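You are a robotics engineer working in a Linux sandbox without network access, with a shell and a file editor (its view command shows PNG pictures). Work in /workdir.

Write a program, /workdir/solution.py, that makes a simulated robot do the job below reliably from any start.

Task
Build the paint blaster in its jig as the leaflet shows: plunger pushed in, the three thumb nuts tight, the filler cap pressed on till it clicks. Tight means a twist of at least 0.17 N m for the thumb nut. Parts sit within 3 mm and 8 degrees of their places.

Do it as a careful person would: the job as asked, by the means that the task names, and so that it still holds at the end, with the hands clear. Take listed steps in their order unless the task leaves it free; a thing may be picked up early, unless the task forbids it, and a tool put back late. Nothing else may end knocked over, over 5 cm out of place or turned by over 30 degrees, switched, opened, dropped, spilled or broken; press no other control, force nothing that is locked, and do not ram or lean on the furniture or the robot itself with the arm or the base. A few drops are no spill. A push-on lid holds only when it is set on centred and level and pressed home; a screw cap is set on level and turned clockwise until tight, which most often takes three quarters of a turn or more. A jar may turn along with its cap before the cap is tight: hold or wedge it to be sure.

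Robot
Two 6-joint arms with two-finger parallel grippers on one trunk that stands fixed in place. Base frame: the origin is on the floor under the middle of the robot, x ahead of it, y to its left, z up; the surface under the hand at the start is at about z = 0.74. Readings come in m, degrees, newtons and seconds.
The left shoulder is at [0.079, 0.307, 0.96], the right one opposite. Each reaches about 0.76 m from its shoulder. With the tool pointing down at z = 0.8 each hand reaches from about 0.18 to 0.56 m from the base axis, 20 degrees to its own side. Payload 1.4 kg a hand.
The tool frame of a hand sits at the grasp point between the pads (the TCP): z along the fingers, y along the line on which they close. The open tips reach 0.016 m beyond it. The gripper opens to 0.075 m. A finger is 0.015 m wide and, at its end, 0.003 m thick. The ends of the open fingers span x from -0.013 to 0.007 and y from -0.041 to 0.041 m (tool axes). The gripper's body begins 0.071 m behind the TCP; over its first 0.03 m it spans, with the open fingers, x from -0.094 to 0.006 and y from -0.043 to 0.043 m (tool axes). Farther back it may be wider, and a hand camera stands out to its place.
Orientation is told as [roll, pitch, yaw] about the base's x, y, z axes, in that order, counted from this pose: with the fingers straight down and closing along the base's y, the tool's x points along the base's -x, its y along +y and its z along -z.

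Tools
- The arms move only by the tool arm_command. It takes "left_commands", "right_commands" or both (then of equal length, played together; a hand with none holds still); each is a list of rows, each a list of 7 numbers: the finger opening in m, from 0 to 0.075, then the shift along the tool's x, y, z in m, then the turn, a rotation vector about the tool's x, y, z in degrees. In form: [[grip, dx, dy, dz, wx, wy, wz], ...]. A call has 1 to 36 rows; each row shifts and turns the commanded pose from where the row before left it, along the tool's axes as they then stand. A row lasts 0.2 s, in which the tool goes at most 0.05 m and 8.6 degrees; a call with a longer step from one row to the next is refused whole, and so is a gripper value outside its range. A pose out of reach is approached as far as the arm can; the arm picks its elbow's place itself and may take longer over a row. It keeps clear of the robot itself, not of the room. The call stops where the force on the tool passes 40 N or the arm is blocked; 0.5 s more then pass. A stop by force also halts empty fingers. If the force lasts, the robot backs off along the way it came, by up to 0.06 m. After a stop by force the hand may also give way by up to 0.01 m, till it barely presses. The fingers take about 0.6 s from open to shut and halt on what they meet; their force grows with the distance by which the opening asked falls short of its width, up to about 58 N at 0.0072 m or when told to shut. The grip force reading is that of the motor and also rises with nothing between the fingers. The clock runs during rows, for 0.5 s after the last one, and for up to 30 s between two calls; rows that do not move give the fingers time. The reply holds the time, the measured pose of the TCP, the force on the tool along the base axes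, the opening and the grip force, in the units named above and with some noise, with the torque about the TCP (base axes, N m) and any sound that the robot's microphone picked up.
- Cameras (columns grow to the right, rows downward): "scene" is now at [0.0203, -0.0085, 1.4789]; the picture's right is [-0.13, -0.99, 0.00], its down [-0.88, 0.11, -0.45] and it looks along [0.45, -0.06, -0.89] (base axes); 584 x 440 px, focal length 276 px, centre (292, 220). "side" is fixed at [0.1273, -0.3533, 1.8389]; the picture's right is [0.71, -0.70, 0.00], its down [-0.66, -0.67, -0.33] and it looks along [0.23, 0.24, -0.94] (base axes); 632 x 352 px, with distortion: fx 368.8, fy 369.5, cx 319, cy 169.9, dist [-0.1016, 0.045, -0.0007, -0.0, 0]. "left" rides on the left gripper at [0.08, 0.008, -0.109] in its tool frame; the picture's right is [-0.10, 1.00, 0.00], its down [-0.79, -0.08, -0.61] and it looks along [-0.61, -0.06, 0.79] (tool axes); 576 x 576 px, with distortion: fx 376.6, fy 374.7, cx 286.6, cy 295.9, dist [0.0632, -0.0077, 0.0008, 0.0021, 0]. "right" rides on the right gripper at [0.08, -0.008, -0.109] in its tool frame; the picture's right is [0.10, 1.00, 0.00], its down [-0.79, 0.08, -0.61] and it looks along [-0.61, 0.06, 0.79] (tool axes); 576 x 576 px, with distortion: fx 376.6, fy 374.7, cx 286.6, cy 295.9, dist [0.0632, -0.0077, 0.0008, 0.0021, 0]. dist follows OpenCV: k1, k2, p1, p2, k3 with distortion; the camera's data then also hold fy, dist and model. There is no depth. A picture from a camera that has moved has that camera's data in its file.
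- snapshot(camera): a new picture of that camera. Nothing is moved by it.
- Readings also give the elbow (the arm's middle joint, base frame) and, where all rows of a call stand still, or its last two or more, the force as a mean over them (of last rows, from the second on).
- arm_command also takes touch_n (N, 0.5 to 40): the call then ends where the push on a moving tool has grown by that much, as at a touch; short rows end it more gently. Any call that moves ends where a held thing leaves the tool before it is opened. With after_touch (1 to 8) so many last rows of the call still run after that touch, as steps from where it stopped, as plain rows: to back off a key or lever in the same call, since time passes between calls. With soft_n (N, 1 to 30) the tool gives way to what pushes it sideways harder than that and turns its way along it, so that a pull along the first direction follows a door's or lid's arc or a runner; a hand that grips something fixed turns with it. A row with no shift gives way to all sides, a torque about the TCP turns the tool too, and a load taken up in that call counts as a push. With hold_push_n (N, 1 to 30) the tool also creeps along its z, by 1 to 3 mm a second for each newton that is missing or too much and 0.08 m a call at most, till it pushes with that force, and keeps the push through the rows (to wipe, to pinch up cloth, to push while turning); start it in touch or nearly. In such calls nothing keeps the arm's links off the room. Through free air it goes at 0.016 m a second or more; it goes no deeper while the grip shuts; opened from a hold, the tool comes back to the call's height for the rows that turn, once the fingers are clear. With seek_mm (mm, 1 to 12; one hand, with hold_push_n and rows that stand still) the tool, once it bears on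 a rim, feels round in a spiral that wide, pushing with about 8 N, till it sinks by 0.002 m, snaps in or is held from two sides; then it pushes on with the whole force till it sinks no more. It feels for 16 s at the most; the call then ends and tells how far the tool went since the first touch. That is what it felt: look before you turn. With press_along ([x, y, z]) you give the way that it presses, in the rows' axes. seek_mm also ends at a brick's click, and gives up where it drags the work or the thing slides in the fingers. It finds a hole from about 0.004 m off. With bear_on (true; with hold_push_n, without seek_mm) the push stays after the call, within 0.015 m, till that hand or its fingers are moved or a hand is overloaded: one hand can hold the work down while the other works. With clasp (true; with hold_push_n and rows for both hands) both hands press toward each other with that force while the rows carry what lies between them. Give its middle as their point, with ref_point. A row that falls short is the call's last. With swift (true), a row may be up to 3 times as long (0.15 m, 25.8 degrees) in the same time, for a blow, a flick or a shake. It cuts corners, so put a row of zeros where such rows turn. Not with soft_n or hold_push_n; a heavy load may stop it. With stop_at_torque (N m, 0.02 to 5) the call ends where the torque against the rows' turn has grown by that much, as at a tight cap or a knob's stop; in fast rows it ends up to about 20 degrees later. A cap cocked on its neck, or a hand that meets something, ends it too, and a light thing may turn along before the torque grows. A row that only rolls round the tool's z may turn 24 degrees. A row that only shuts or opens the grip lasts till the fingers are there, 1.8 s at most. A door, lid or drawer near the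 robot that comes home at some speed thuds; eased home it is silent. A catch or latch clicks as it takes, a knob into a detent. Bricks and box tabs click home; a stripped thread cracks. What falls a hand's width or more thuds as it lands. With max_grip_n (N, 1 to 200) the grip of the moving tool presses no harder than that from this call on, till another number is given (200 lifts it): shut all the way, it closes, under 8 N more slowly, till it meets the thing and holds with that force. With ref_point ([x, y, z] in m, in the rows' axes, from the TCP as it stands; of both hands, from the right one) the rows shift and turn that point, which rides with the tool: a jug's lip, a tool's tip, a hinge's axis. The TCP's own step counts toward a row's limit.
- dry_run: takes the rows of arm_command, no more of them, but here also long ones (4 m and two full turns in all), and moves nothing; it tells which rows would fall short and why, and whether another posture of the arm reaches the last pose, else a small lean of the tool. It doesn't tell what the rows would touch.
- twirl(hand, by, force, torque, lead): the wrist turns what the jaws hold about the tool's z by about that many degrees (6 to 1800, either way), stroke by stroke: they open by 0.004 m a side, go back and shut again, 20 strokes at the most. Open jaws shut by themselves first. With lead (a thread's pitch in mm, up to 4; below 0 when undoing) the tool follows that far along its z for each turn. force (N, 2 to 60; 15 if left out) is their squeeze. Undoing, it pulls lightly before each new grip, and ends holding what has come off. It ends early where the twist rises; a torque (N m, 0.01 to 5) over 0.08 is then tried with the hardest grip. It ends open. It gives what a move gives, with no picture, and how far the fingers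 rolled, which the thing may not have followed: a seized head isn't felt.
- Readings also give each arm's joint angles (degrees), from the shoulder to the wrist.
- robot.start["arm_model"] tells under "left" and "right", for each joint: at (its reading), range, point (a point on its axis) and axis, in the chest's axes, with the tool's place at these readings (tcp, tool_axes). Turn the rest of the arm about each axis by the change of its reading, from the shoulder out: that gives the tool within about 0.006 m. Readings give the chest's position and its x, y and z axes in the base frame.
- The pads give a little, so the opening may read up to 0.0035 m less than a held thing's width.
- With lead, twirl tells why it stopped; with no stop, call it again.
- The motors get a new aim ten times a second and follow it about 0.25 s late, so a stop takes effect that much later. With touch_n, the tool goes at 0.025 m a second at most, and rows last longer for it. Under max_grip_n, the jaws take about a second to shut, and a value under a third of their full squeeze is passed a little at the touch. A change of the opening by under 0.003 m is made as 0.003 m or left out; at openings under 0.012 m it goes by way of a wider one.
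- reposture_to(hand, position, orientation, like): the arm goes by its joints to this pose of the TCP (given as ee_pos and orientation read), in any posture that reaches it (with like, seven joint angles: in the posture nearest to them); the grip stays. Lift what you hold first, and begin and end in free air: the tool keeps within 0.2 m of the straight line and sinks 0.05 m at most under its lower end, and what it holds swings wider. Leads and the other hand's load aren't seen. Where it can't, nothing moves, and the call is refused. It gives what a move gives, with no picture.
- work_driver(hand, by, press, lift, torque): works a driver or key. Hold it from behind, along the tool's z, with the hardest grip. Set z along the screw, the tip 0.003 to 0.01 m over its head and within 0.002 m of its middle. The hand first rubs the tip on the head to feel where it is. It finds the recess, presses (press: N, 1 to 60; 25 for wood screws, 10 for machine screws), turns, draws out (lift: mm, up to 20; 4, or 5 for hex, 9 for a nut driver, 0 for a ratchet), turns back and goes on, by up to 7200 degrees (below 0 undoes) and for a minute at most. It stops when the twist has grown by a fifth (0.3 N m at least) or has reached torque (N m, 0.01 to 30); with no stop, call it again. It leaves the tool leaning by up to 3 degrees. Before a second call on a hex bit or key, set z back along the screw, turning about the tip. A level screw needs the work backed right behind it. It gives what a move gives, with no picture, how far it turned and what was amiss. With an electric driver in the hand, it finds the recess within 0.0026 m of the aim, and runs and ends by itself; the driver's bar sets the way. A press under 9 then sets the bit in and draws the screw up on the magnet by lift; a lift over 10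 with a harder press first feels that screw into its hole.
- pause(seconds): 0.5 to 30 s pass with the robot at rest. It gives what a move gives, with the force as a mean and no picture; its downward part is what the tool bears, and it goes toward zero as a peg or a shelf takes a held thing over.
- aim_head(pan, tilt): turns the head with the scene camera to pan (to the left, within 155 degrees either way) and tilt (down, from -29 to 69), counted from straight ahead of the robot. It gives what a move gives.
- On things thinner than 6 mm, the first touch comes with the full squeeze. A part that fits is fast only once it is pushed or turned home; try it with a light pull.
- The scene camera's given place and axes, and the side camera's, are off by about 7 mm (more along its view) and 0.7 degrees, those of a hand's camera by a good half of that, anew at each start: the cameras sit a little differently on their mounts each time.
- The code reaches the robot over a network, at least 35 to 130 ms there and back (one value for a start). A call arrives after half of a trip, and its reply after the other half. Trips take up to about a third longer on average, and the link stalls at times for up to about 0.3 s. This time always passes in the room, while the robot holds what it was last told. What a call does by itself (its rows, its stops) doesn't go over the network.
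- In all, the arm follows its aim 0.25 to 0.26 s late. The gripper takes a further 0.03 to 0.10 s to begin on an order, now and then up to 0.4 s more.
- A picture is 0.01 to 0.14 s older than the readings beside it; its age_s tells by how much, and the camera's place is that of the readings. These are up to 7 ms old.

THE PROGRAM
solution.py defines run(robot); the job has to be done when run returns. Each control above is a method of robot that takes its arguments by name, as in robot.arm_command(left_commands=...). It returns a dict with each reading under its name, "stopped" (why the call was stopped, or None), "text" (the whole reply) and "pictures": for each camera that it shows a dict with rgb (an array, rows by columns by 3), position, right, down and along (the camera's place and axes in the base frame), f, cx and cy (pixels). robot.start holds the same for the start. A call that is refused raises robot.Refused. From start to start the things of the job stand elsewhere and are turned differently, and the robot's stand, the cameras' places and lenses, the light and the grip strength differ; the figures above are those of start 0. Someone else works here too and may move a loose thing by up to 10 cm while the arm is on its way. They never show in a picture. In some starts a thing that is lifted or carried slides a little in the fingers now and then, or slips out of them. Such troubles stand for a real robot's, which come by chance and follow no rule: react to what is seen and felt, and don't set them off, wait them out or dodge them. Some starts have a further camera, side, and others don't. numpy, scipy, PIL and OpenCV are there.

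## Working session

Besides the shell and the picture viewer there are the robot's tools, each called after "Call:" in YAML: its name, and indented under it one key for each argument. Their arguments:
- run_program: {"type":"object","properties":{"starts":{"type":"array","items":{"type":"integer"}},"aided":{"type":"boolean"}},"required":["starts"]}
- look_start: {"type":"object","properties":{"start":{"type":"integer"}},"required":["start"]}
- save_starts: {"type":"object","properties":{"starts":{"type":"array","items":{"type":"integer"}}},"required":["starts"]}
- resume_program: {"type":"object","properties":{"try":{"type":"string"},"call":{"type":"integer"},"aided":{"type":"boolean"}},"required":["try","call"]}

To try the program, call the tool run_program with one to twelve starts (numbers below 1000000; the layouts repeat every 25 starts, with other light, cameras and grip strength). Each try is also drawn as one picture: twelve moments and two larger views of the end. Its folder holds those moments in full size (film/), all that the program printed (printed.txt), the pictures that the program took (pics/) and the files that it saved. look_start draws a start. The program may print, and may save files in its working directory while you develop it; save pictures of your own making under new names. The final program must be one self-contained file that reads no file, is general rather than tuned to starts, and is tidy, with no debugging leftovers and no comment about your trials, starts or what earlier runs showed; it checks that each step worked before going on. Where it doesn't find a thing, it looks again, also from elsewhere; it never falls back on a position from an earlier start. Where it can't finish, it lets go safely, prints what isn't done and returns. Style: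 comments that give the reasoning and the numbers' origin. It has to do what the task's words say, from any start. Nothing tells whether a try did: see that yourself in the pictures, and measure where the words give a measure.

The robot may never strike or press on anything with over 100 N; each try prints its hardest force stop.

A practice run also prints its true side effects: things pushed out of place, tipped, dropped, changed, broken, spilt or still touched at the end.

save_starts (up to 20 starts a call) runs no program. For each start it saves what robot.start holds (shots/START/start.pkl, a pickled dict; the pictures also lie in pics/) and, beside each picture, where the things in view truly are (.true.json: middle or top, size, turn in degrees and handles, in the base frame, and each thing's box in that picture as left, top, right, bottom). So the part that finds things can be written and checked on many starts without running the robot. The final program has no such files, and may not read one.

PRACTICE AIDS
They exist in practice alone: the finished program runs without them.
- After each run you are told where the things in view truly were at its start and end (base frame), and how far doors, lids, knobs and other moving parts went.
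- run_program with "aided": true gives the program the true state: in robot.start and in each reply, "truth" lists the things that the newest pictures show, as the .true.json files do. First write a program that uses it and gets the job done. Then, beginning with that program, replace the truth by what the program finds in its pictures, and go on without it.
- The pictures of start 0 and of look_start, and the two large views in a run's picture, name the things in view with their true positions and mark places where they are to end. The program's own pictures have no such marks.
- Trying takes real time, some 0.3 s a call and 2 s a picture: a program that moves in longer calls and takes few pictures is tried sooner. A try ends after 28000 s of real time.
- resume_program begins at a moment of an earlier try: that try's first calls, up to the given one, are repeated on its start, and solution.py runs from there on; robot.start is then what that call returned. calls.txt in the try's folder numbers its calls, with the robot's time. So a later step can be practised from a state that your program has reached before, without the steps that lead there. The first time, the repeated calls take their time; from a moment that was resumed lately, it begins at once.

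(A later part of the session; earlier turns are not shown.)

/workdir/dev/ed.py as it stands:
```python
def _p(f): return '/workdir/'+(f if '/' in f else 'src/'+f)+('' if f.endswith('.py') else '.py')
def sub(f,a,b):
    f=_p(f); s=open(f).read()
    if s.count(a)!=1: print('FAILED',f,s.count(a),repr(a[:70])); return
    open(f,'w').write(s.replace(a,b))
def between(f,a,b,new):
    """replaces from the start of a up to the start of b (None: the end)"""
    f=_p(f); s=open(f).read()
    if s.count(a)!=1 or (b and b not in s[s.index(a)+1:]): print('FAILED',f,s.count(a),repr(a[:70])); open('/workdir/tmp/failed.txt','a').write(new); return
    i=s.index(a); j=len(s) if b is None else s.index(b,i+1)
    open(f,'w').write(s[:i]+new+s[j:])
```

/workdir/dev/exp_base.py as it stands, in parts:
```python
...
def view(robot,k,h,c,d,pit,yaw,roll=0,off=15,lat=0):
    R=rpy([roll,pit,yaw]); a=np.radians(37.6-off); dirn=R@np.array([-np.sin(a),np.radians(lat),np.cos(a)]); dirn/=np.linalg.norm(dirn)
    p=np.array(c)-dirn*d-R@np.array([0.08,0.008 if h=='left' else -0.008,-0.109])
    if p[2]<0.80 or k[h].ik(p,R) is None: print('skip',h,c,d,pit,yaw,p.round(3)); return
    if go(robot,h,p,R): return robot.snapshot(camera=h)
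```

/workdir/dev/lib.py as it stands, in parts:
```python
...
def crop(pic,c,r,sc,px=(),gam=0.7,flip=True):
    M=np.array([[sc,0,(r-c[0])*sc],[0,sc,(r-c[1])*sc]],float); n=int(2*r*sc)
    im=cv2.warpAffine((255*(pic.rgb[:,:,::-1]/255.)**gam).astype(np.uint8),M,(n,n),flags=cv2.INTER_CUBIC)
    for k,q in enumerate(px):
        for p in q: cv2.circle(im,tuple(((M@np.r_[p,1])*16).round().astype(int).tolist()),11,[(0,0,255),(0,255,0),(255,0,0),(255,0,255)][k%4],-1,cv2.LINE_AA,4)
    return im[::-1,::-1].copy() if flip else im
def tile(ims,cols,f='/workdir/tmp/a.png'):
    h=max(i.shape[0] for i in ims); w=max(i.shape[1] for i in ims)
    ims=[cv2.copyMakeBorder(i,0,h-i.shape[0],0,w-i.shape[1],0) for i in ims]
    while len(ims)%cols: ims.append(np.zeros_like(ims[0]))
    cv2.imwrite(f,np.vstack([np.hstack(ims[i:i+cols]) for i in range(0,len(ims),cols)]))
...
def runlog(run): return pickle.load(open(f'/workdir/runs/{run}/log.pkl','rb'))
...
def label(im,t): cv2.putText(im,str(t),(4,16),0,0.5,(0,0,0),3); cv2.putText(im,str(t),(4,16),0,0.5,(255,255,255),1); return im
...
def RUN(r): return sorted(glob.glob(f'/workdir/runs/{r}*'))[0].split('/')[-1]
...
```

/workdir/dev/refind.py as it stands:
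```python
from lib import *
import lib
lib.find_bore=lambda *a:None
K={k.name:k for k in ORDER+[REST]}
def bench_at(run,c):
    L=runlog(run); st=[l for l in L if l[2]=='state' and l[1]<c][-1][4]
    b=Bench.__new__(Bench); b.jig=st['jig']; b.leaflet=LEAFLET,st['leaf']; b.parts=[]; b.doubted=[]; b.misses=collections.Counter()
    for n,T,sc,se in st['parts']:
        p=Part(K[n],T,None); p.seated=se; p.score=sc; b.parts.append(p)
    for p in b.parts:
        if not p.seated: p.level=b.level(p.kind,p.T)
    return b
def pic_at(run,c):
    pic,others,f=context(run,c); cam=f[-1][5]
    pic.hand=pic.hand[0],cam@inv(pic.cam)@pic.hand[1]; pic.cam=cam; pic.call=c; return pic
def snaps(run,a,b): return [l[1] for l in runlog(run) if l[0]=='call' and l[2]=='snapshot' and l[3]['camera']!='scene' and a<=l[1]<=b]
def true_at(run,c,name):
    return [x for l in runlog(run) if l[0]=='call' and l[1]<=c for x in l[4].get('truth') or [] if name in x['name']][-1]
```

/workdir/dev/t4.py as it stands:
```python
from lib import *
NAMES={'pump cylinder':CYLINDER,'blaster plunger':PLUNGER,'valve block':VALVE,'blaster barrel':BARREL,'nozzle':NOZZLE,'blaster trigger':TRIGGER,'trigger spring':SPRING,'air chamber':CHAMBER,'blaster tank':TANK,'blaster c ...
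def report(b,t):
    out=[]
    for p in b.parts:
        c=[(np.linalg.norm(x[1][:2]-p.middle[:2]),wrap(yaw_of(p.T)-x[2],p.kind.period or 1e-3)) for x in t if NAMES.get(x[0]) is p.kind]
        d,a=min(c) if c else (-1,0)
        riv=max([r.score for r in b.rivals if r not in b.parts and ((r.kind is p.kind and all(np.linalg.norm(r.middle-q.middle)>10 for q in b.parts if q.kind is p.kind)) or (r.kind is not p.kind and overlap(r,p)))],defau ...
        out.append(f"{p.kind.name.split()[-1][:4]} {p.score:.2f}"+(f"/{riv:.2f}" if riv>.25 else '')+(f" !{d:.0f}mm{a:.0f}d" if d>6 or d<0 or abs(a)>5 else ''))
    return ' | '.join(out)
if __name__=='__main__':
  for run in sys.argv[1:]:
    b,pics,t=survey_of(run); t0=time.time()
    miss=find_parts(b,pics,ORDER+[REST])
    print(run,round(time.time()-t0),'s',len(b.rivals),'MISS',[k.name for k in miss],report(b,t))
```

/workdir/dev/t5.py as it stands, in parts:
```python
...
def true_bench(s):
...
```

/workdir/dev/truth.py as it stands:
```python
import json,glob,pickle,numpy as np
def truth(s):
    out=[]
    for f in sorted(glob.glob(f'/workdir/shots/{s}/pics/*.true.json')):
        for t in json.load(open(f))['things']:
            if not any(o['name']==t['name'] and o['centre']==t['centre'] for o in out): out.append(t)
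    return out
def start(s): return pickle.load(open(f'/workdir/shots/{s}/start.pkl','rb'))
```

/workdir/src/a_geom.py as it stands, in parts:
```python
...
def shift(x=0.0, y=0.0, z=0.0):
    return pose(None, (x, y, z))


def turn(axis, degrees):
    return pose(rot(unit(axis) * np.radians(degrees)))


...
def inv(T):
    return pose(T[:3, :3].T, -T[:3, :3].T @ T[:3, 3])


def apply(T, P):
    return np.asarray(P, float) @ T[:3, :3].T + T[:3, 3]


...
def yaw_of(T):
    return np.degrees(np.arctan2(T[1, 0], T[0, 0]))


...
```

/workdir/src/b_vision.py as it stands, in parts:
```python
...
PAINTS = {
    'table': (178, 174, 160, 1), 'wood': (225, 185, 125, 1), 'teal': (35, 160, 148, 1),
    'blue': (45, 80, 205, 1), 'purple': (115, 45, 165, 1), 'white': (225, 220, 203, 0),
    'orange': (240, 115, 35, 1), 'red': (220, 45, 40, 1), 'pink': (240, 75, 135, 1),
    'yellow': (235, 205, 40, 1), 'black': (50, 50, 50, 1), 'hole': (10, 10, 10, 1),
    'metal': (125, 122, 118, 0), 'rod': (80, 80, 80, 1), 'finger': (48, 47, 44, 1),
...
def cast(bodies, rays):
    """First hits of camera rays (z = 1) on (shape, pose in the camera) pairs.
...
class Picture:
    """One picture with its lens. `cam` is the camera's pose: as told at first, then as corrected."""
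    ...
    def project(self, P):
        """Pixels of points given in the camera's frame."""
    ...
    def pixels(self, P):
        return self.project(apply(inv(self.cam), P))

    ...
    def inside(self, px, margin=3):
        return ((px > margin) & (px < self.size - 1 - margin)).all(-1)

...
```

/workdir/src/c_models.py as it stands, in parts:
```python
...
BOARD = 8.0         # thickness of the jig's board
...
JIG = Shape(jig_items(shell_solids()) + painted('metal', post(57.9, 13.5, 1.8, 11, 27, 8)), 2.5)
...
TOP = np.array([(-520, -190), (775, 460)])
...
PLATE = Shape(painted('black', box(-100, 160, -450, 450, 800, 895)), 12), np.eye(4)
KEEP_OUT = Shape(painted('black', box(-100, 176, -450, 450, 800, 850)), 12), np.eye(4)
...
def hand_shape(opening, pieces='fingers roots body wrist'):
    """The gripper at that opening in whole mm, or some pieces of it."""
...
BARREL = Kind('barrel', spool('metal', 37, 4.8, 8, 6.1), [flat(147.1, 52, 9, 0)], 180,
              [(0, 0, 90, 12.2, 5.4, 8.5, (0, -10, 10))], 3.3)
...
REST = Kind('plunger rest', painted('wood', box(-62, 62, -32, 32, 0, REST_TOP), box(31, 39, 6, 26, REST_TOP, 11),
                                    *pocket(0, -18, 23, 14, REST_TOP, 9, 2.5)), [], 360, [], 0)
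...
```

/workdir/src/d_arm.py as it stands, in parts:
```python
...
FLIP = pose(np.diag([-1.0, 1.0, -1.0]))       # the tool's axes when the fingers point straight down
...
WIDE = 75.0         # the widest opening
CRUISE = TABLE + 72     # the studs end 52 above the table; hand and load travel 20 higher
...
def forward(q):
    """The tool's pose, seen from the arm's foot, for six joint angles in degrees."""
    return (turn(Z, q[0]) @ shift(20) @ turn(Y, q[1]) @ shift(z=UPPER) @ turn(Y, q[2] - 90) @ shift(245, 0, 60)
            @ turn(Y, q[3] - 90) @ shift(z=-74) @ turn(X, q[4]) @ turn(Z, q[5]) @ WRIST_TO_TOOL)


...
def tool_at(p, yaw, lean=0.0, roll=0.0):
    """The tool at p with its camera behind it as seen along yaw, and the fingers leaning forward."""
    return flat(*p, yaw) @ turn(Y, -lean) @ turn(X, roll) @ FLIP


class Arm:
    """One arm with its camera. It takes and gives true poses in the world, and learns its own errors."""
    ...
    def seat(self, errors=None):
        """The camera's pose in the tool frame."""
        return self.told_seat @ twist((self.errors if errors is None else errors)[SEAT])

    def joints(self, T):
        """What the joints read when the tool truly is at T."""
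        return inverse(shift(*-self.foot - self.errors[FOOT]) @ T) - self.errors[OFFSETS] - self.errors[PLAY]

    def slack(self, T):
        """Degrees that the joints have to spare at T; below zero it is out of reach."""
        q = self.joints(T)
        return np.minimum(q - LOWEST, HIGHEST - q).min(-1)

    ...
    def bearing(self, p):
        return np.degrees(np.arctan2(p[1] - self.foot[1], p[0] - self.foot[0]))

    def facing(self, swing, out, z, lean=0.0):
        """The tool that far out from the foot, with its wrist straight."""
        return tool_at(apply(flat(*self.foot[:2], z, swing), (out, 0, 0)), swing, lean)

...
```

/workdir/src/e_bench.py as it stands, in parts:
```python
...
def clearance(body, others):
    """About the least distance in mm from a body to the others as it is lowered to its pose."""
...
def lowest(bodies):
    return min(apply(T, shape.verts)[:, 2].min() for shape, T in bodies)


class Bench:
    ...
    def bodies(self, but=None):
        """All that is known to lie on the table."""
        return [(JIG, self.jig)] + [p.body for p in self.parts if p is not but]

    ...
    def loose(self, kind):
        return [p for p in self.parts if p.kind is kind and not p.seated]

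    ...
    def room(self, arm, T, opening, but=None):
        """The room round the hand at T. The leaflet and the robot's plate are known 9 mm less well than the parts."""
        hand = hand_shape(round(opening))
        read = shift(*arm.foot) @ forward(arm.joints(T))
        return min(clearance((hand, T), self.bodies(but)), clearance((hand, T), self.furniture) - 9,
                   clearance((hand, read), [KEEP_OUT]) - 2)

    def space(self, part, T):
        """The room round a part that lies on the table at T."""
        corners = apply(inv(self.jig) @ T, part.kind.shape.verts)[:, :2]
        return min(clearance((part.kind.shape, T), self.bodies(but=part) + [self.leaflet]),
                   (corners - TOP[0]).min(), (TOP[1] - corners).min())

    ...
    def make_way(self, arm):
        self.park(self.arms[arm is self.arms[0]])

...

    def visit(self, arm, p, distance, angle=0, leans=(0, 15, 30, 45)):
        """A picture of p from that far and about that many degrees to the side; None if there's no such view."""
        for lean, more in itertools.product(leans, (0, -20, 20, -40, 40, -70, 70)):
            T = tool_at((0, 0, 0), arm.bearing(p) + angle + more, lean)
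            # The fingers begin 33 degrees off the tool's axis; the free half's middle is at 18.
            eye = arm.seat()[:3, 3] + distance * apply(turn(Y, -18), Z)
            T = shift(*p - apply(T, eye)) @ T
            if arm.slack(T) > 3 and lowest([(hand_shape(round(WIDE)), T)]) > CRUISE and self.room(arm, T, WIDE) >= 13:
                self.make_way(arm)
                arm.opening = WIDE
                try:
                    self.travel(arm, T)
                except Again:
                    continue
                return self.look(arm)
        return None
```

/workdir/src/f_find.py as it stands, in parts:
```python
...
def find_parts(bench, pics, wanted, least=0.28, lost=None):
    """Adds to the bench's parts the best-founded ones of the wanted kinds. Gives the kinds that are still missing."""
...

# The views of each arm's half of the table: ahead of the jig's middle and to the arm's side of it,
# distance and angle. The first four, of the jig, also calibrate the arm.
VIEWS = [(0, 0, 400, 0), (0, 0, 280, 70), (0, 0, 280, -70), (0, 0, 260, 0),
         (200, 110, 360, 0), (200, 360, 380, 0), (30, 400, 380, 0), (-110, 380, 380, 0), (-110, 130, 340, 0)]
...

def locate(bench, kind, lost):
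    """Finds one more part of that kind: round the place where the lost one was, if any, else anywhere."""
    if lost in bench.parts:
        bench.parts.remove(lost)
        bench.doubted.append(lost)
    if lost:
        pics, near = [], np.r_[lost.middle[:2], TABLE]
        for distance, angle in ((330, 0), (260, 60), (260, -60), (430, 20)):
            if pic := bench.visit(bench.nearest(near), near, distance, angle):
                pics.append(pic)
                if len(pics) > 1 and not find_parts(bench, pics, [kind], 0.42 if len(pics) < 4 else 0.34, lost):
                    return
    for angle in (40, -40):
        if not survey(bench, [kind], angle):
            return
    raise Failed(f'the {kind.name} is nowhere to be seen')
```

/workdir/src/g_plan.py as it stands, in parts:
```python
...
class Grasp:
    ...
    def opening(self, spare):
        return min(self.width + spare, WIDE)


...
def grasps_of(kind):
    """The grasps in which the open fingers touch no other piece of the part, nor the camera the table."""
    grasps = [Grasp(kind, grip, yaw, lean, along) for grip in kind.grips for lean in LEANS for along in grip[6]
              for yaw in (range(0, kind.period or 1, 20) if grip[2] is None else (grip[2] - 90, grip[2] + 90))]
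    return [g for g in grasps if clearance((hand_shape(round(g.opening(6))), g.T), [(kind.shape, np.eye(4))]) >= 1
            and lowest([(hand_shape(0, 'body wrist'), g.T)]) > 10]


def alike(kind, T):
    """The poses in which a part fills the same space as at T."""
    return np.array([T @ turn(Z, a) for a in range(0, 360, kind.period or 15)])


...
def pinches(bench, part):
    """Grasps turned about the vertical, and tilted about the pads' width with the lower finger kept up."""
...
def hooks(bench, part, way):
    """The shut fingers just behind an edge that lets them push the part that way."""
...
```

```bash
cd /workdir/dev; cat > full_bench.py <<'E'
from refind import *
def full_bench(run,c):
    run=RUN(run); L=runlog(run); st=[l for l in L if l[2]=='state' and l[1]<c][-1][4]
    b=bench_at(run,c); b.arms=[]; b.landmark=JIG
    for d in st['arms']:
        a=Arm.__new__(Arm); a.heard=''; a.grasp=None; vars(a).update(d); a.load=None; b.arms.append(a)
    return b
def topview(b,extra=(),f='/workdir/tmp/a.png',sc=0.9):
    im=np.full((int(700*sc),int(1400*sc),3),255,np.uint8)
    def px(P): return np.c_[(700-P[:,1])*sc,(800-P[:,0])*sc].round().astype(np.int32)
    for sh,T in b.bodies()+b.furniture+list(extra):
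        for s,p in sh.items[::-1] if sh is JIG else sh.items:
            cv2.polylines(im,[cv2.convexHull(px(apply(T,s.reshape(-1,3))))],True,[int(v*.8) for v in PAINTS[p][2::-1]],1,cv2.LINE_AA)
    c=apply(b.jig,[(TOP[i,0],TOP[j,1],0) for i,j in((0,0),(1,0),(1,1),(0,1))]); cv2.polylines(im,[px(c)],True,(0,0,0))
    cv2.imwrite(f,im)
E
./R <<'E'
from full_bench import *
b=full_bench('028_start138',184); p=b.loose(BARREL)[0]
print(p.T,yaw_of(p.T), b.space(p,p.T)); topview(b)
for arm in b.arms[1:]:
  for g in grasps_of(BARREL):
    for T in alike(BARREL,p.T):
        S=T@g.T
        if arm.slack(S)>-10:
            hand=hand_shape(round(g.opening(14))); read=shift(*arm.foot)@forward(arm.joints(S))
            print(g.lean,round(yaw_of(S@FLIP)),round(float(arm.slack(S))),round(float(arm.slack(shift(z=50)@S))),arm.joints(S).round(),clearance((hand,S),b.bodies(p)),clearance((hand,S),b.furniture),clearance((hand,read),[KEEP_OUT]))
print(len(pinches(b,p)))
for h in range(0,360,30): print(h,len(hooks(b,p,apply(turn(Z,h),X))))
E
```

```text
[[  0.97  -0.23   0.   713.3 ]
 [  0.23   0.97   0.   251.15]
 [  0.     0.     1.   740.  ]
 [  0.     0.     0.     1.  ]] 13.059535857121796 -5
0
0 0
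30 0
60 0
90 0
120 0
150 0
180 0
210 12
240 12
270 12
300 12
330 12
```

```bash
cd /workdir/dev; W=2500 ./P 028_start138 0 41 'FOUND'; ./R <<'E'
from full_bench import *
run='028_start138'
b=full_bench(run,184)
for x in runlog(run)[0][3]['truth']: print(x['name'],(np.array(x['centre'])*1000).round(),round(x['yaw']))
print(b.leaflet[1], b.jig)
ims=[]
for c in snaps(run,1,40):
    try: pic=pic_at(run,c)
    except Exception as e: continue
    for P in ((713,251,748),(226,-290,748)):
        px=pic.pixels(np.array(P,float))
        if pic.inside(px): ims.append(label(crop(pic,px,80,2),f'{c} {P[0]}'))
tile(ims,4)
E
```

```text
40 FOUND [('plunger rest', [512, 416, 746], (0.7), True)] MISSING []
40 FOUND [('air chamber', [259, -21, 753], (0.8), True), ('barrel', [286, 345, 748], (0.29), False), ('spring', [450, 249, 746], (0.66), True), ('thumb nut', [453, 249, 746], (0.27), False), ('thumb nut', [272, -158, 746], (0.8), True), ('valve block', [583, -184, 752], (0.6), True), ('nozzle', [489, -212, 749], (0.63), True), ('pump cylinder', [571, 254, 754], (0.31), False), ('barrel', [555, 116, 748], (0.34), False), ('tank', [579, 129, 761], (0.61), True), ('barrel', [567, 268, 748], (0.58), False), ('filler cap', [279, -94, 742], (0.26), False), ('filler cap', [277, -101, 746], (0.26), False), ('plunger', [570, 261, 748], (0.5), True), ('plunger', [571, 263, 748], (0.5), False), ('filler cap', [391, -160, 746], (0.65), True), ('thumb nut', [577, 25, 746], (0.83), True), ('filler cap', [580, 221, 746], (0.34), False), ('thumb nut', [446, 255, 746], (0.29), False), ('filler cap', [575, 220, 746], (0.36), False), ('filler cap', [242, -135, 746], (0.23), False), ('thumb nut', [445, 247, 746], (0.24), False), ('spring', [244, -276, 746], (0.47), False), ('pump cylinder', [551, 248,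 754], (0.22), False), ('pump cylinder', [407, -362, 754], (0.71), True), ('thumb nut', [403, -240, 746], (0.84), True), ('barrel', [397, -367, 748], (0.45), False), ('spring', [580, 101, 746], (0.23), False), ('pump cylinder', [703, -191, 754], (0.28), False), ('plunger', [568, 261, 748], (0.49), False), ('pump cylinder', [563, 114, 754], (0.21), False), ('barrel', [559, 119, 748], (0.3), False), ('spring', [551, 118, 746], (0.25), False), ('filler cap', [572, 223, 746], (0.36), False), ('barrel', [561, 115, 748], (0.3), False), ('trigger', [299, -260, 746], (0.65), True), ('cover', [296, 414, 753], (0.61), True), ('pump cylinder', [570, 253, 754], (0.29), False), ('barrel', [713, 251, 748], (0.34), True), ('nozzle', [575, 223, 749], (0.19), False), ('spring', [543, 146, 746], (0.14), False), ('pump cylinder', [730, 242, 754], (0.27), False), ('thumb nut', [572, 298, 746], (0.19), False), ('pump cylinder', [549, 272, 754], (0.23), False), ('nozzle', [579, 235, 749], (0.23), False), ('pump cylinder', [571, 254, 754], (0.31), False), ('barrel', [401, -374, 748], (0.47), False), ('spring', [541, 155, 746], (0.11), False), ('barrel', [358, -304, 748], (0.14), False), ('spring', [545, 112, 746], (0.19), False), ('spring', [245, -276, 746], (0.47), False), ('thumb nut', [247, -271, 746], (0.29), False), ('barrel', [660, 316, 748], (0.09), False), ('spring', [685, 246, 746], (0.19), Fa
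pump cylinder [ 403. -362.  754.] 110
blaster plunger [561. 262. 749.] -85
valve block [ 578. -181.  753.] 136
blaster barrel [ 226. -290.  748.] -133
nozzle [ 485. -207.  749.] -100
blaster trigger [ 294. -260.  746.] 180
trigger spring [442. 249. 746.] -97
air chamber [253. -21. 753.] -119
blaster tank [571. 131. 761.] 155
blaster cover [288. 412. 754.] -115
filler cap [ 386. -159.  746.] -28
thumb nut [571.  27. 745.] -149
thumb nut [ 398. -239.  745.] -64
thumb nut [ 267. -158.  745.] -144
studded blaster shell [375.  66. 771.] -90
plunger rest [500. 415. 745.] -90
[[  1.     0.02  -0.01 658.64]
 [ -0.02   1.    -0.    36.34]
 [  0.01   0.     1.   740.38]
 [  0.     0.     0.     1.  ]] [[ -0.01   1.     0.   388.36]
 [ -1.    -0.01   0.   169.6 ]
 [  0.     0.     1.   748.  ]
 [  0.     0.     0.     1.  ]]
```

View /workdir/tmp/a.png

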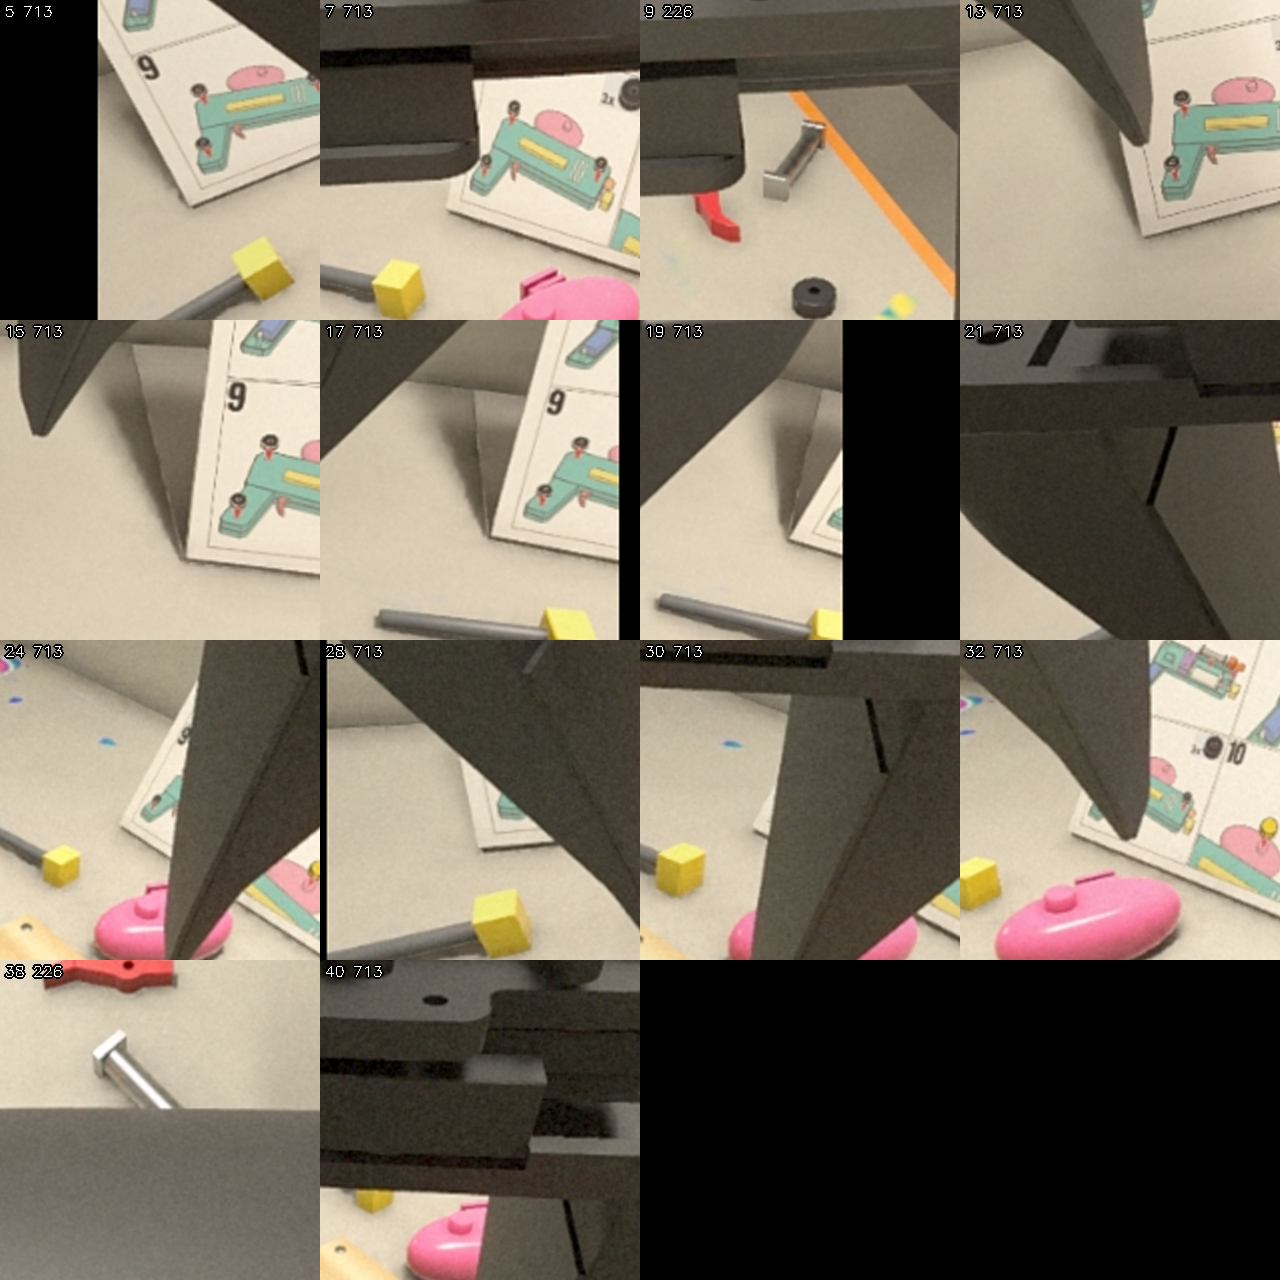

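```bash
cd /workdir/dev; cat > cover.py <<'E'
from t5 import *
def views(b,angle=0,V=None):
    out=[]
    b.make_way=lambda a:None
    def travel(arm,T): arm._T=T
    b.travel=travel
    def look(arm):
        p=Picture(b.robot.start['pictures'][arm.name]); p.cam=arm._T@arm.seat(); p.hand=hand_shape(75,'fingers roots body'),arm._T; return p
    b.look=look
    return [b.visit(arm, apply(b.jig, (105 - aside * arm.side, ahead, 0)), distance, turned + angle) for arm in b.arms for ahead, aside, distance, turned in V or VIEWS]
def seen(b,pic,P,r=35):
    ok=np.ones(len(P),bool)
    for d in ((r,0,0),(-r,0,0),(0,r,0),(0,-r,0)):
        Q=P+d; C=apply(inv(pic.cam),Q); px=pic.project(C)
        o=pic.inside(px,8)&(C[:,2]>20)&(np.hypot(C[:,0],C[:,1])<1.3*C[:,2])
        dep=cast([(s,inv(pic.cam)@T) for s,T in [pic.hand,PLATE]],C/np.maximum(C[:,2:],1))[0]
        ok&=o&(dep>C[:,2])
    return ok*pic.f[0]/np.linalg.norm(P-pic.cam[:3,3],axis=1)
ALL=[]
for s in range(25):
    b=true_bench(s)
    ALL+=[apply(inv(b.jig),p.middle) for p in b.parts if p.kind is not REST]
ALL=np.array(ALL)
if __name__=='__main__':
  print(ALL.min(0),ALL.max(0))
  ims=[]
  for s in range(25):
    b=true_bench(s); pics=views(b)
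    P=apply(b.jig,ALL*(1,1,0)); S=np.sort(np.array([seen(b,p,P) for p in pics if p]),0)[::-1]
    bad=S[0]<0.85
    print(s,b.jig[:2,3],sum(p is None for p in pics),'none',(S[0]==0).sum(),'far',bad.sum(),'second<0.65',(S[1]<0.65).sum(), P[bad][:6,:2].round().tolist())
E
python cover.py
```

```text
[-386.5 -184.    -2.5] [620.5  314.    12.91]
0 [430.   19.5] 0 none 0 far 7 second<0.65 45 [[283.0, -300.0], [735.0, -400.0], [716.0, 267.0], [275.0, -358.0], [719.0, 218.0], [744.0, 194.0]]
1 [380.   19.5] 0 none 0 far 19 second<0.65 58 [[196.0, -430.0], [512.0, 405.0], [233.0, -300.0], [235.0, 206.0], [240.0, -310.0], [238.0, -493.0]]
2 [480.   69.5] 0 none 0 far 7 second<0.65 44 [[785.0, -350.0], [766.0, 317.0], [565.0, 147.0], [769.0, 268.0], [565.0, 155.0], [794.0, 244.0]]
3 [480.  219.5] 0 none 0 far 6 second<0.65 62 [[787.0, 319.0], [785.0, -200.0], [766.0, 467.0], [596.0, -390.0], [794.0, 394.0], [764.0, -225.0]]
4 [430.  119.5] 0 none 0 far 5 second<0.65 58 [[735.0, -300.0], [716.0, 367.0], [719.0, 318.0], [744.0, 294.0], [714.0, -325.0]]
5 [380.  119.5] 0 none 13 far 28 second<0.65 72 [[196.0, -330.0], [494.0, 483.0], [252.0, -325.0], [251.0, -280.0], [235.0, 306.0], [238.0, -393.0]]
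6 [430.   69.5] 0 none 1 far 9 second<0.65 50 [[283.0, -250.0], [735.0, -350.0], [476.0, -223.0], [716.0, 317.0], [278.0, -234.0], [719.0, 268.0]]
7 [430.   69.5] 0 none 1 far 9 second<0.65 62 [[290.0, -260.0], [735.0, -350.0], [476.0, -223.0], [716.0, 317.0], [278.0, -234.0], [719.0, 268.0]]
8 [430.  119.5] 0 none 1 far 6 second<0.65 60 [[246.0, -330.0], [735.0, -300.0], [716.0, 367.0], [719.0, 318.0], [744.0, 294.0], [714.0, -325.0]]
9 [380.   19.5] 0 none 0 far 11 second<0.65 59 [[196.0, -430.0], [512.0, 405.0], [233.0, -300.0], [235.0, 206.0], [240.0, -310.0], [225.0, -358.0]]
10 [380.  169.5] 0 none 18 far 34 second<0.65 64 [[196.0, -280.0], [252.0, -275.0], [409.0, 246.0], [507.0, -384.0], [251.0, -230.0], [517.0, 285.0]]
11 [430.  119.5] 0 none 1 far 6 second<0.65 60 [[246.0, -330.0], [735.0, -300.0], [716.0, 367.0], [719.0, 318.0], [744.0, 294.0], [714.0, -325.0]]
12 [480.  220.5] 0 none 0 far 6 second<0.65 63 [[787.0, 320.0], [785.0, -199.0], [766.0, 468.0], [596.0, -389.0], [794.0, 395.0], [764.0, -224.0]]
13 [380.  169.5] 0 none 19 far 34 second<0.65 64 [[196.0, -280.0], [252.0, -275.0], [409.0, 246.0], [507.0, -384.0], [251.0, -230.0], [517.0, 285.0]]
14 [480.  119.5] 0 none 0 far 6 second<0.65 34 [[572.0, -182.0], [785.0, -300.0], [766.0, 367.0], [769.0, 318.0], [794.0, 294.0], [764.0, -325.0]]
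15 [380.  120.5] 0 none 13 far 29 second<0.65 74 [[196.0, -329.0], [494.0, 484.0], [252.0, -324.0], [251.0, -279.0], [235.0, 307.0], [238.0, -392.0]]
16 [480.   69.5] 0 none 2 far 9 second<0.65 45 [[296.0, -380.0], [785.0, -350.0], [766.0, 317.0], [565.0, 147.0], [769.0, 268.0], [565.0, 155.0]]
17 [430.  169.5] 0 none 0 far 6 second<0.65 63 [[735.0, -250.0], [716.0, 417.0], [546.0, -440.0], [719.0, 368.0], [744.0, 344.0], [714.0, -275.0]]
18 [480.   69.5] 0 none 1 far 8 second<0.65 45 [[296.0, -380.0], [785.0, -350.0], [766.0, 317.0], [565.0, 147.0], [769.0, 268.0], [565.0, 155.0]]
19 [430.  220.5] 0 none 0 far 6 second<0.65 62 [[737.0, 320.0], [735.0, -199.0], [716.0, 468.0], [546.0, -389.0], [744.0, 395.0], [714.0, -224.0]]
20 [430.  220.5] 0 none 0 far 6 second<0.65 61 [[737.0, 320.0], [735.0, -199.0], [716.0, 468.0], [546.0, -389.0], [744.0, 395.0], [714.0, -224.0]]
21 [430.  169.5] 0 none 1 far 6 second<0.65 66 [[557.0, -384.0], [735.0, -250.0], [716.0, 417.0], [546.0, -440.0], [719.0, 368.0], [744.0, 344.0]]
22 [480.  220.5] 0 none 0 far 6 second<0.65 63 [[787.0, 320.0], [785.0, -199.0], [766.0, 468.0], [596.0, -389.0], [794.0, 395.0], [764.0, -224.0]]
23 [430.   69.5] 0 none 0 far 5 second<0.65 57 [[735.0, -350.0], [476.0, -223.0], [716.0, 317.0], [719.0, 268.0], [714.0, -375.0]]
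24 [430.   69.5] 0 none 0 far 8 second<0.65 62 [[290.0, -260.0], [735.0, -350.0], [476.0, -223.0], [716.0, 317.0], [278.0, -234.0], [719.0, 268.0]]
```

```bash
cd /workdir/dev; cp -r ../src ../bak/src_c11a; ./R <<'E'
from ed import *
sub('e_bench',"""            T = shift(*p - apply(T, eye)) @ T
""","""            T = shift(*p - apply(T, eye)) @ T
            # From above the robot's plate, the near edge of the table is hidden.
            if (T @ arm.seat())[0, 3] < 165:
                continue
""")
E
python cover.py; ./R <<'E'
from cover import *
import sys
for s in (10,2):
    b=true_bench(s)
    A=np.array([p.middle for t in range(25) for p in true_bench(t).parts if p.kind is not REST])
    print(A.min(0),A.max(0)); break
E
```

```text
[-386.5 -184.    -2.5] [620.5  314.    12.91]
0 [430.   19.5] 0 none 0 far 8 second<0.65 43 [[283.0, -300.0], [735.0, -400.0], [716.0, 267.0], [275.0, -358.0], [300.0, -362.0], [719.0, 218.0]]
1 [380.   19.5] 1 none 3 far 33 second<0.65 73 [[297.0, 196.0], [512.0, 405.0], [303.0, 196.0], [296.0, 252.0], [233.0, -300.0], [251.0, -380.0]]
2 [480.   69.5] 0 none 0 far 7 second<0.65 44 [[785.0, -350.0], [766.0, 317.0], [565.0, 147.0], [769.0, 268.0], [565.0, 155.0], [794.0, 244.0]]
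3 [480.  219.5] 0 none 0 far 6 second<0.65 61 [[787.0, 319.0], [785.0, -200.0], [766.0, 467.0], [596.0, -390.0], [794.0, 394.0], [764.0, -225.0]]
4 [430.  119.5] 0 none 0 far 8 second<0.65 54 [[735.0, -300.0], [716.0, 367.0], [275.0, -258.0], [300.0, -262.0], [719.0, 318.0], [744.0, 294.0]]
5 [380.  119.5] 1 none 13 far 51 second<0.65 132 [[292.0, -265.0], [196.0, -330.0], [319.0, -325.0], [494.0, 483.0], [252.0, -325.0], [251.0, -280.0]]
6 [430.   69.5] 0 none 1 far 11 second<0.65 50 [[283.0, -250.0], [290.0, -260.0], [735.0, -350.0], [476.0, -223.0], [716.0, 317.0], [275.0, -308.0]]
7 [430.   69.5] 0 none 1 far 9 second<0.65 62 [[290.0, -260.0], [735.0, -350.0], [476.0, -223.0], [716.0, 317.0], [278.0, -234.0], [719.0, 268.0]]
8 [430.  119.5] 0 none 1 far 6 second<0.65 60 [[246.0, -330.0], [735.0, -300.0], [716.0, 367.0], [719.0, 318.0], [744.0, 294.0], [714.0, -325.0]]
9 [380.   19.5] 1 none 3 far 30 second<0.65 71 [[297.0, 196.0], [196.0, -430.0], [512.0, 405.0], [303.0, 196.0], [296.0, 252.0], [233.0, -300.0]]
10 [380.  169.5] 1 none 24 far 53 second<0.65 122 [[292.0, -215.0], [196.0, -280.0], [319.0, -275.0], [252.0, -275.0], [409.0, 246.0], [507.0, -384.0]]
11 [430.  119.5] 0 none 1 far 6 second<0.65 60 [[246.0, -330.0], [735.0, -300.0], [716.0, 367.0], [719.0, 318.0], [744.0, 294.0], [714.0, -325.0]]
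12 [480.  220.5] 0 none 0 far 6 second<0.65 62 [[787.0, 320.0], [785.0, -199.0], [766.0, 468.0], [596.0, -389.0], [794.0, 395.0], [764.0, -224.0]]
13 [380.  169.5] 1 none 25 far 54 second<0.65 121 [[292.0, -215.0], [196.0, -280.0], [319.0, -275.0], [252.0, -275.0], [409.0, 246.0], [507.0, -384.0]]
14 [480.  119.5] 0 none 0 far 6 second<0.65 34 [[572.0, -182.0], [785.0, -300.0], [766.0, 367.0], [769.0, 318.0], [794.0, 294.0], [764.0, -325.0]]
15 [380.  120.5] 1 none 13 far 51 second<0.65 133 [[292.0, -264.0], [196.0, -329.0], [319.0, -324.0], [494.0, 484.0], [252.0, -324.0], [251.0, -279.0]]
16 [480.   69.5] 0 none 2 far 9 second<0.65 45 [[296.0, -380.0], [785.0, -350.0], [766.0, 317.0], [565.0, 147.0], [769.0, 268.0], [565.0, 155.0]]
17 [430.  169.5] 0 none 0 far 6 second<0.65 63 [[735.0, -250.0], [716.0, 417.0], [546.0, -440.0], [719.0, 368.0], [744.0, 344.0], [714.0, -275.0]]
18 [480.   69.5] 0 none 1 far 8 second<0.65 45 [[296.0, -380.0], [785.0, -350.0], [766.0, 317.0], [565.0, 147.0], [769.0, 268.0], [565.0, 155.0]]
19 [430.  220.5] 0 none 0 far 7 second<0.65 60 [[285.0, 407.0], [737.0, 320.0], [735.0, -199.0], [716.0, 468.0], [546.0, -389.0], [744.0, 395.0]]
20 [430.  220.5] 0 none 0 far 7 second<0.65 59 [[285.0, 407.0], [737.0, 320.0], [735.0, -199.0], [716.0, 468.0], [546.0, -389.0], [744.0, 395.0]]
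21 [430.  169.5] 0 none 1 far 6 second<0.65 66 [[557.0, -384.0], [735.0, -250.0], [716.0, 417.0], [546.0, -440.0], [719.0, 368.0], [744.0, 344.0]]
22 [480.  220.5] 0 none 0 far 6 second<0.65 62 [[787.0, 320.0], [785.0, -199.0], [766.0, 468.0], [596.0, -389.0], [794.0, 395.0], [764.0, -224.0]]
23 [430.   69.5] 0 none 0 far 5 second<0.65 57 [[735.0, -350.0], [476.0, -223.0], [716.0, 317.0], [719.0, 268.0], [714.0, -375.0]]
24 [430.   69.5] 0 none 0 far 8 second<0.65 62 [[290.0, -260.0], [735.0, -350.0], [476.0, -223.0], [716.0, 317.0], [278.0, -234.0], [719.0, 268.0]]
[ 217.01 -601.    745.5 ] [763.95 584.   760.91]
```

```bash
cd /workdir/dev; cp ../bak/src_c11a/e_bench.py ../src/e_bench.py; cat > cover2.py <<'E'
from cover import *
B=[true_bench(s) for s in range(25)]
for b in B:
    P=np.array([p.middle for p in b.parts if p.kind is not REST]); print(b.jig[:2,3],P[:,:2].min(0).round(),P[:,:2].max(0).round())
E
python cover2.py
```

```text
[430.   19.5] [ 246. -601.] [623. 346.]
[380.   19.5] [ 240. -490.] [615. 405.]
[480.   69.5] [ 311. -454.] [600. 433.]
[480.  219.5] [ 333. -334.] [725. 449.]
[430.  119.5] [ 259. -438.] [679. 344.]
[380.  119.5] [ 231. -429.] [613. 394.]
[430.   69.5] [ 281. -521.] [648. 397.]
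[430.   69.5] [ 288. -489.] [737. 295.]
[430.  119.5] [ 266. -399.] [735. 425.]
[380.   19.5] [ 225. -562.] [666. 267.]
[380.  169.5] [ 222. -402.] [630. 370.]
[430.  119.5] [ 288. -354.] [649. 318.]
[480.  220.5] [ 328. -339.] [697. 444.]
[380.  169.5] [ 226. -362.] [578. 412.]
[480.  119.5] [ 340. -429.] [730. 439.]
[380.  120.5] [ 217. -489.] [608. 438.]
[480.   69.5] [ 336. -475.] [690. 274.]
[430.  169.5] [ 269. -403.] [659. 345.]
[480.   69.5] [ 335. -483.] [672. 383.]
[430.  220.5] [ 290. -343.] [719. 559.]
[430.  220.5] [ 265. -356.] [744. 584.]
[430.  169.5] [ 271. -355.] [652. 556.]
[480.  220.5] [ 317. -317.] [764. 460.]
[430.   69.5] [ 257. -489.] [692. 300.]
[430.   69.5] [ 270. -497.] [656. 322.]
```

```bash
cd /workdir/dev; ./R <<'E'
from ed import *
between('e_bench',"    def visit(",None,'''    def aloft(self, arm, T):
        """Whether the open hand can get to T and is clear of everything there."""
        return arm.slack(T) > 3 and lowest([(hand_shape(round(WIDE)), T)]) > CRUISE and self.room(arm, T, WIDE) >= 13

    def look_from(self, arm, T):
        self.make_way(arm)
        arm.opening = WIDE
        with contextlib.suppress(Again):
            self.travel(arm, T)
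            return self.look(arm)
        return None

    def visit(self, arm, p, distance, angle=0, leans=(0, 15, 30, 45)):
        """A picture of p from that far and about that many degrees to the side; None if there's no such view."""
        for lean, more in itertools.product(leans, (0, -20, 20, -40, 40, -70, 70)):
            T = tool_at((0, 0, 0), arm.bearing(p) + angle + more, lean)
            # The fingers begin 33 degrees off the tool's axis; the free half's middle is at 18.
            eye = arm.seat()[:3, 3] + distance * apply(turn(Y, -18), Z)
            T = shift(*p - apply(T, eye)) @ T
            if self.aloft(arm, T) and (pic := self.look_from(arm, T)):
                return pic
        return None
''')
between('f_find',"# The views of each arm's half","def locate(",'''def coverage(bench, pic, cam):
    """How well a picture like that one, if taken from cam, shows a part on each 25 mm square of the table."""
    grid = np.stack(np.meshgrid(np.arange(TOP[0, 0], TOP[1, 0], 25), np.arange(TOP[0, 1], 340, 25), -BOARD), -1)
    P = apply(inv(cam) @ bench.jig, grid.reshape(-1, 3))
    hiding = [(shape, inv(cam) @ T) for shape, T in bench.furniture] + [(pic.hand[0], inv(pic.cam) @ pic.hand[1])]
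    free = (P[:, 2] > 100) & pic.inside(pic.project(P)) & (cast(hiding, P / np.maximum(P[:, 2:], 1))[0] > P[:, 2])
    free = cv2.erode(free.reshape(grid.shape[:2]).astype(np.uint8), np.ones((3, 3))).ravel()
    # The small parts are plain from 330 mm, and lost at 600.
    return free * np.interp(np.linalg.norm(P, axis=1), (330, 600), (1, 0))


def survey(bench, wanted, turned=0):
    """Looks over the whole table, with the hands turned a little as told. Gives the kinds that are still missing."""
    pics, views = [], []
    for arm in bench.arms:
        # Four views of the jig calibrate the arm.
        visits = (bench.visit(arm, apply(bench.jig, (105, 0, 0)), distance, angle + turned)
                  for distance, angle in ((400, 0), (280, 70), (280, -70), (260, 0)))
        pics += [pic for pic in visits if pic] or [bench.look(arm)]
        for swing, out, z, yaw, lean in itertools.product(range(-45, 76, 20), (240, 320, 400), (850, 930),
                                                          range(-90, 91, 45), (0, 20, 40)):
            T = tool_at(arm.facing(swing * arm.side, out, z)[:3, 3], swing * arm.side + yaw + turned, lean)
            if bench.aloft(arm, T):
                views.append((arm, T, coverage(bench, pics[-1], T @ arm.seat())))
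    # Each further view is the one that adds most; a second sight of a square counts a fifth of the first.
    seen, chosen = sum(coverage(bench, pic, pic.cam) for pic in pics), []
    for _ in range(14):
        chosen.append(min(views, key=lambda view: (0.2 ** (seen + view[2])).sum()))
        seen = seen + chosen[-1][2]
    chosen.sort(key=lambda view: (view[0].side, view[0].side * view[0].bearing(view[1][:3, 3])))
    pics += [pic for arm, T, _ in chosen if (pic := bench.look_from(arm, T))]
    # The rest comes first, since other things may lie on it.
    if not bench.loose(REST):
        find_parts(bench, pics, [REST], 0.45)
    return find_parts(bench, pics, wanted)


''')
sub('f_find',"for angle in (40, -40):\n        if not survey(bench, [kind], angle):","for turned in (15, -15):\n        if not survey(bench, [kind], turned):")
E
cat > cover.py <<'E'
from t5 import *
import t4
def views(b,angle=0):
    out=[]
    b.make_way=lambda a:None
    def travel(arm,T): arm._T=T
    b.travel=travel
    def look(arm):
        p=Picture(b.robot.start['pictures'][arm.name]); p.cam=arm._T@arm.seat(); p.hand=hand_shape(75,'fingers roots body'),arm._T; p.arm=arm; out.append(p); return p
    b.look=look
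    survey.__globals__['find_parts']=lambda *a:None
    survey(b,[],angle); return out
def seen(b,pic,P,r=35):
    ok=np.ones(len(P),bool)
    for d in ((r,0,0),(-r,0,0),(0,r,0),(0,-r,0)):
        Q=P+d; C=apply(inv(pic.cam),Q); px=pic.project(C)
        o=pic.inside(px,8)&(C[:,2]>20)&(np.hypot(C[:,0],C[:,1])<1.3*C[:,2])
        dep=cast([(s,inv(pic.cam)@T) for s,T in [pic.hand,PLATE]],C/np.maximum(C[:,2:],1))[0]
        ok&=o&(dep>C[:,2])
    return ok*pic.f[0]/np.linalg.norm(P-pic.cam[:3,3],axis=1)
ALL=[]
for s in range(25):
    b=true_bench(s)
    ALL+=[apply(inv(b.jig),p.middle) for p in b.parts if p.kind is not REST]
ALL=np.array(ALL)
if __name__=='__main__':
  for s in (0,1,2,3,5,10,13,19,23):
    b=true_bench(s); b.parts=[]; t0=time.time(); pics=views(b)
    P=apply(b.jig,ALL*(1,1,0)); S=np.sort(np.array([seen(b,p,P) for p in pics if p]),0)[::-1]
    bad=S[0]<0.85
    print(s,round(time.time()-t0),b.jig[:2,3],len(pics),'none',(S[0]==0).sum(),'far',bad.sum(),'second<0.65',(S[1]<0.65).sum(), P[bad][:6,:2].round().tolist())
  for p in pics: print(p.arm.name,p.hand[1][:3,3],p.arm.joints(p.hand[1]).round())
E
python cover.py
```

```text
0 2 [430.   19.5] 22 none 0 far 2 second<0.65 13 [[737.0, 119.0], [744.0, 194.0]]
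1 2 [380.   19.5] 22 none 0 far 17 second<0.65 15 [[196.0, -430.0], [615.0, -312.0], [488.0, 118.0], [539.0, -289.0], [574.0, -273.0], [685.0, -400.0]]
2 2 [480.   69.5] 22 none 0 far 16 second<0.65 8 [[668.0, -8.0], [296.0, -380.0], [639.0, -239.0], [787.0, 169.0], [674.0, -223.0], [785.0, -350.0]]
3 2 [480.  219.5] 22 none 1 far 27 second<0.65 8 [[666.0, 51.0], [296.0, -230.0], [715.0, -112.0], [725.0, 449.0], [664.0, 37.0], [694.0, 198.0]]
5 2 [380.  119.5] 22 none 0 far 1 second<0.65 18 [[567.0, 21.0]]
10 2 [380.  169.5] 22 none 1 far 8 second<0.65 40 [[568.0, 92.0], [292.0, -215.0], [196.0, -280.0], [295.0, 368.0], [603.0, -22.0], [291.0, 374.0]]
13 2 [380.  169.5] 22 none 2 far 11 second<0.65 17 [[568.0, 92.0], [196.0, -280.0], [498.0, 281.0], [511.0, 281.0], [517.0, 285.0], [525.0, 269.0]]
19 2 [430.  220.5] 22 none 0 far 8 second<0.65 20 [[246.0, -229.0], [360.0, -153.0], [716.0, 468.0], [276.0, -239.0], [680.0, 540.0], [269.0, -234.0]]
23 2 [430.   69.5] 22 none 0 far 15 second<0.65 8 [[246.0, -380.0], [644.0, 48.0], [618.0, 116.0], [382.0, 270.0], [737.0, 169.0], [735.0, -350.0]]
left [342.07  33.62 998.29] [-43.  22.  73.  70.   0.   1.]
left [385.28 -49.53 897.65] [-47.  47.  56.  68.  12.  54.]
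left [440.21  10.24 897.65] [-37.  50.  51.  75. -14. -74.]
left [398.58 -17.57 880.87] [-43.  41.  70.  54.   0.   1.]
right [333.52 -93.98 998.28] [37. 11. 87. 66. -0. -1.]
right [423.62 -44.34 904.74] [40. 46. 58. 76.  0. 65.]
right [432.97 -25.01 904.74] [ 31.  47.  56.  77.   0. -85.]
right [421.59 -33.98 885.72] [40. 53. 48. 78.  0. 36.]
right [ 349.82 -164.86  850.  ] [  38.   23.  111.   57.  -39. -107.]
right [ 422.32 -131.05  930.  ] [ 25.   4. 118.  18.   0.  -0.]
right [ 446.17 -403.63  850.  ] [-15.  13. 128.  -2.   0.   0.]
right [ 446.17 -403.63  930.  ] [-15.   4. 118.  18.   0.   0.]
right [ 446.17 -403.63  930.  ] [-15.   4. 118.  18.   0.   0.]
right [ 321.93 -483.64  850.  ] [-48.  23. 111.  57.  39. 107.]
right [ 289.23 -627.76  850.  ] [-65.  38.  87.  64.  39. 103.]
right [ 243.34 -562.23  850.  ] [-66.   4. 136.  14.  32.  49.]
left [286.07  73.63 930.  ] [-48.  12. 102.  67.  20.  93.]
left [458.28 265.04 850.  ] [-13.  19. 117.  17.  31.  46.]
left [458.28 265.04 930.  ] [-1. 37. 66. 76.  0. 41.]
left [446.17 403.43 850.  ] [ 15.  13. 128.  -2.  -0.  -0.]
left [243.34 562.03 850.  ] [  68.   23.  111.   57.  -39. -107.]
left [243.34 562.03 850.  ] [  68.   23.  111.   57.  -39. -107.]
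```

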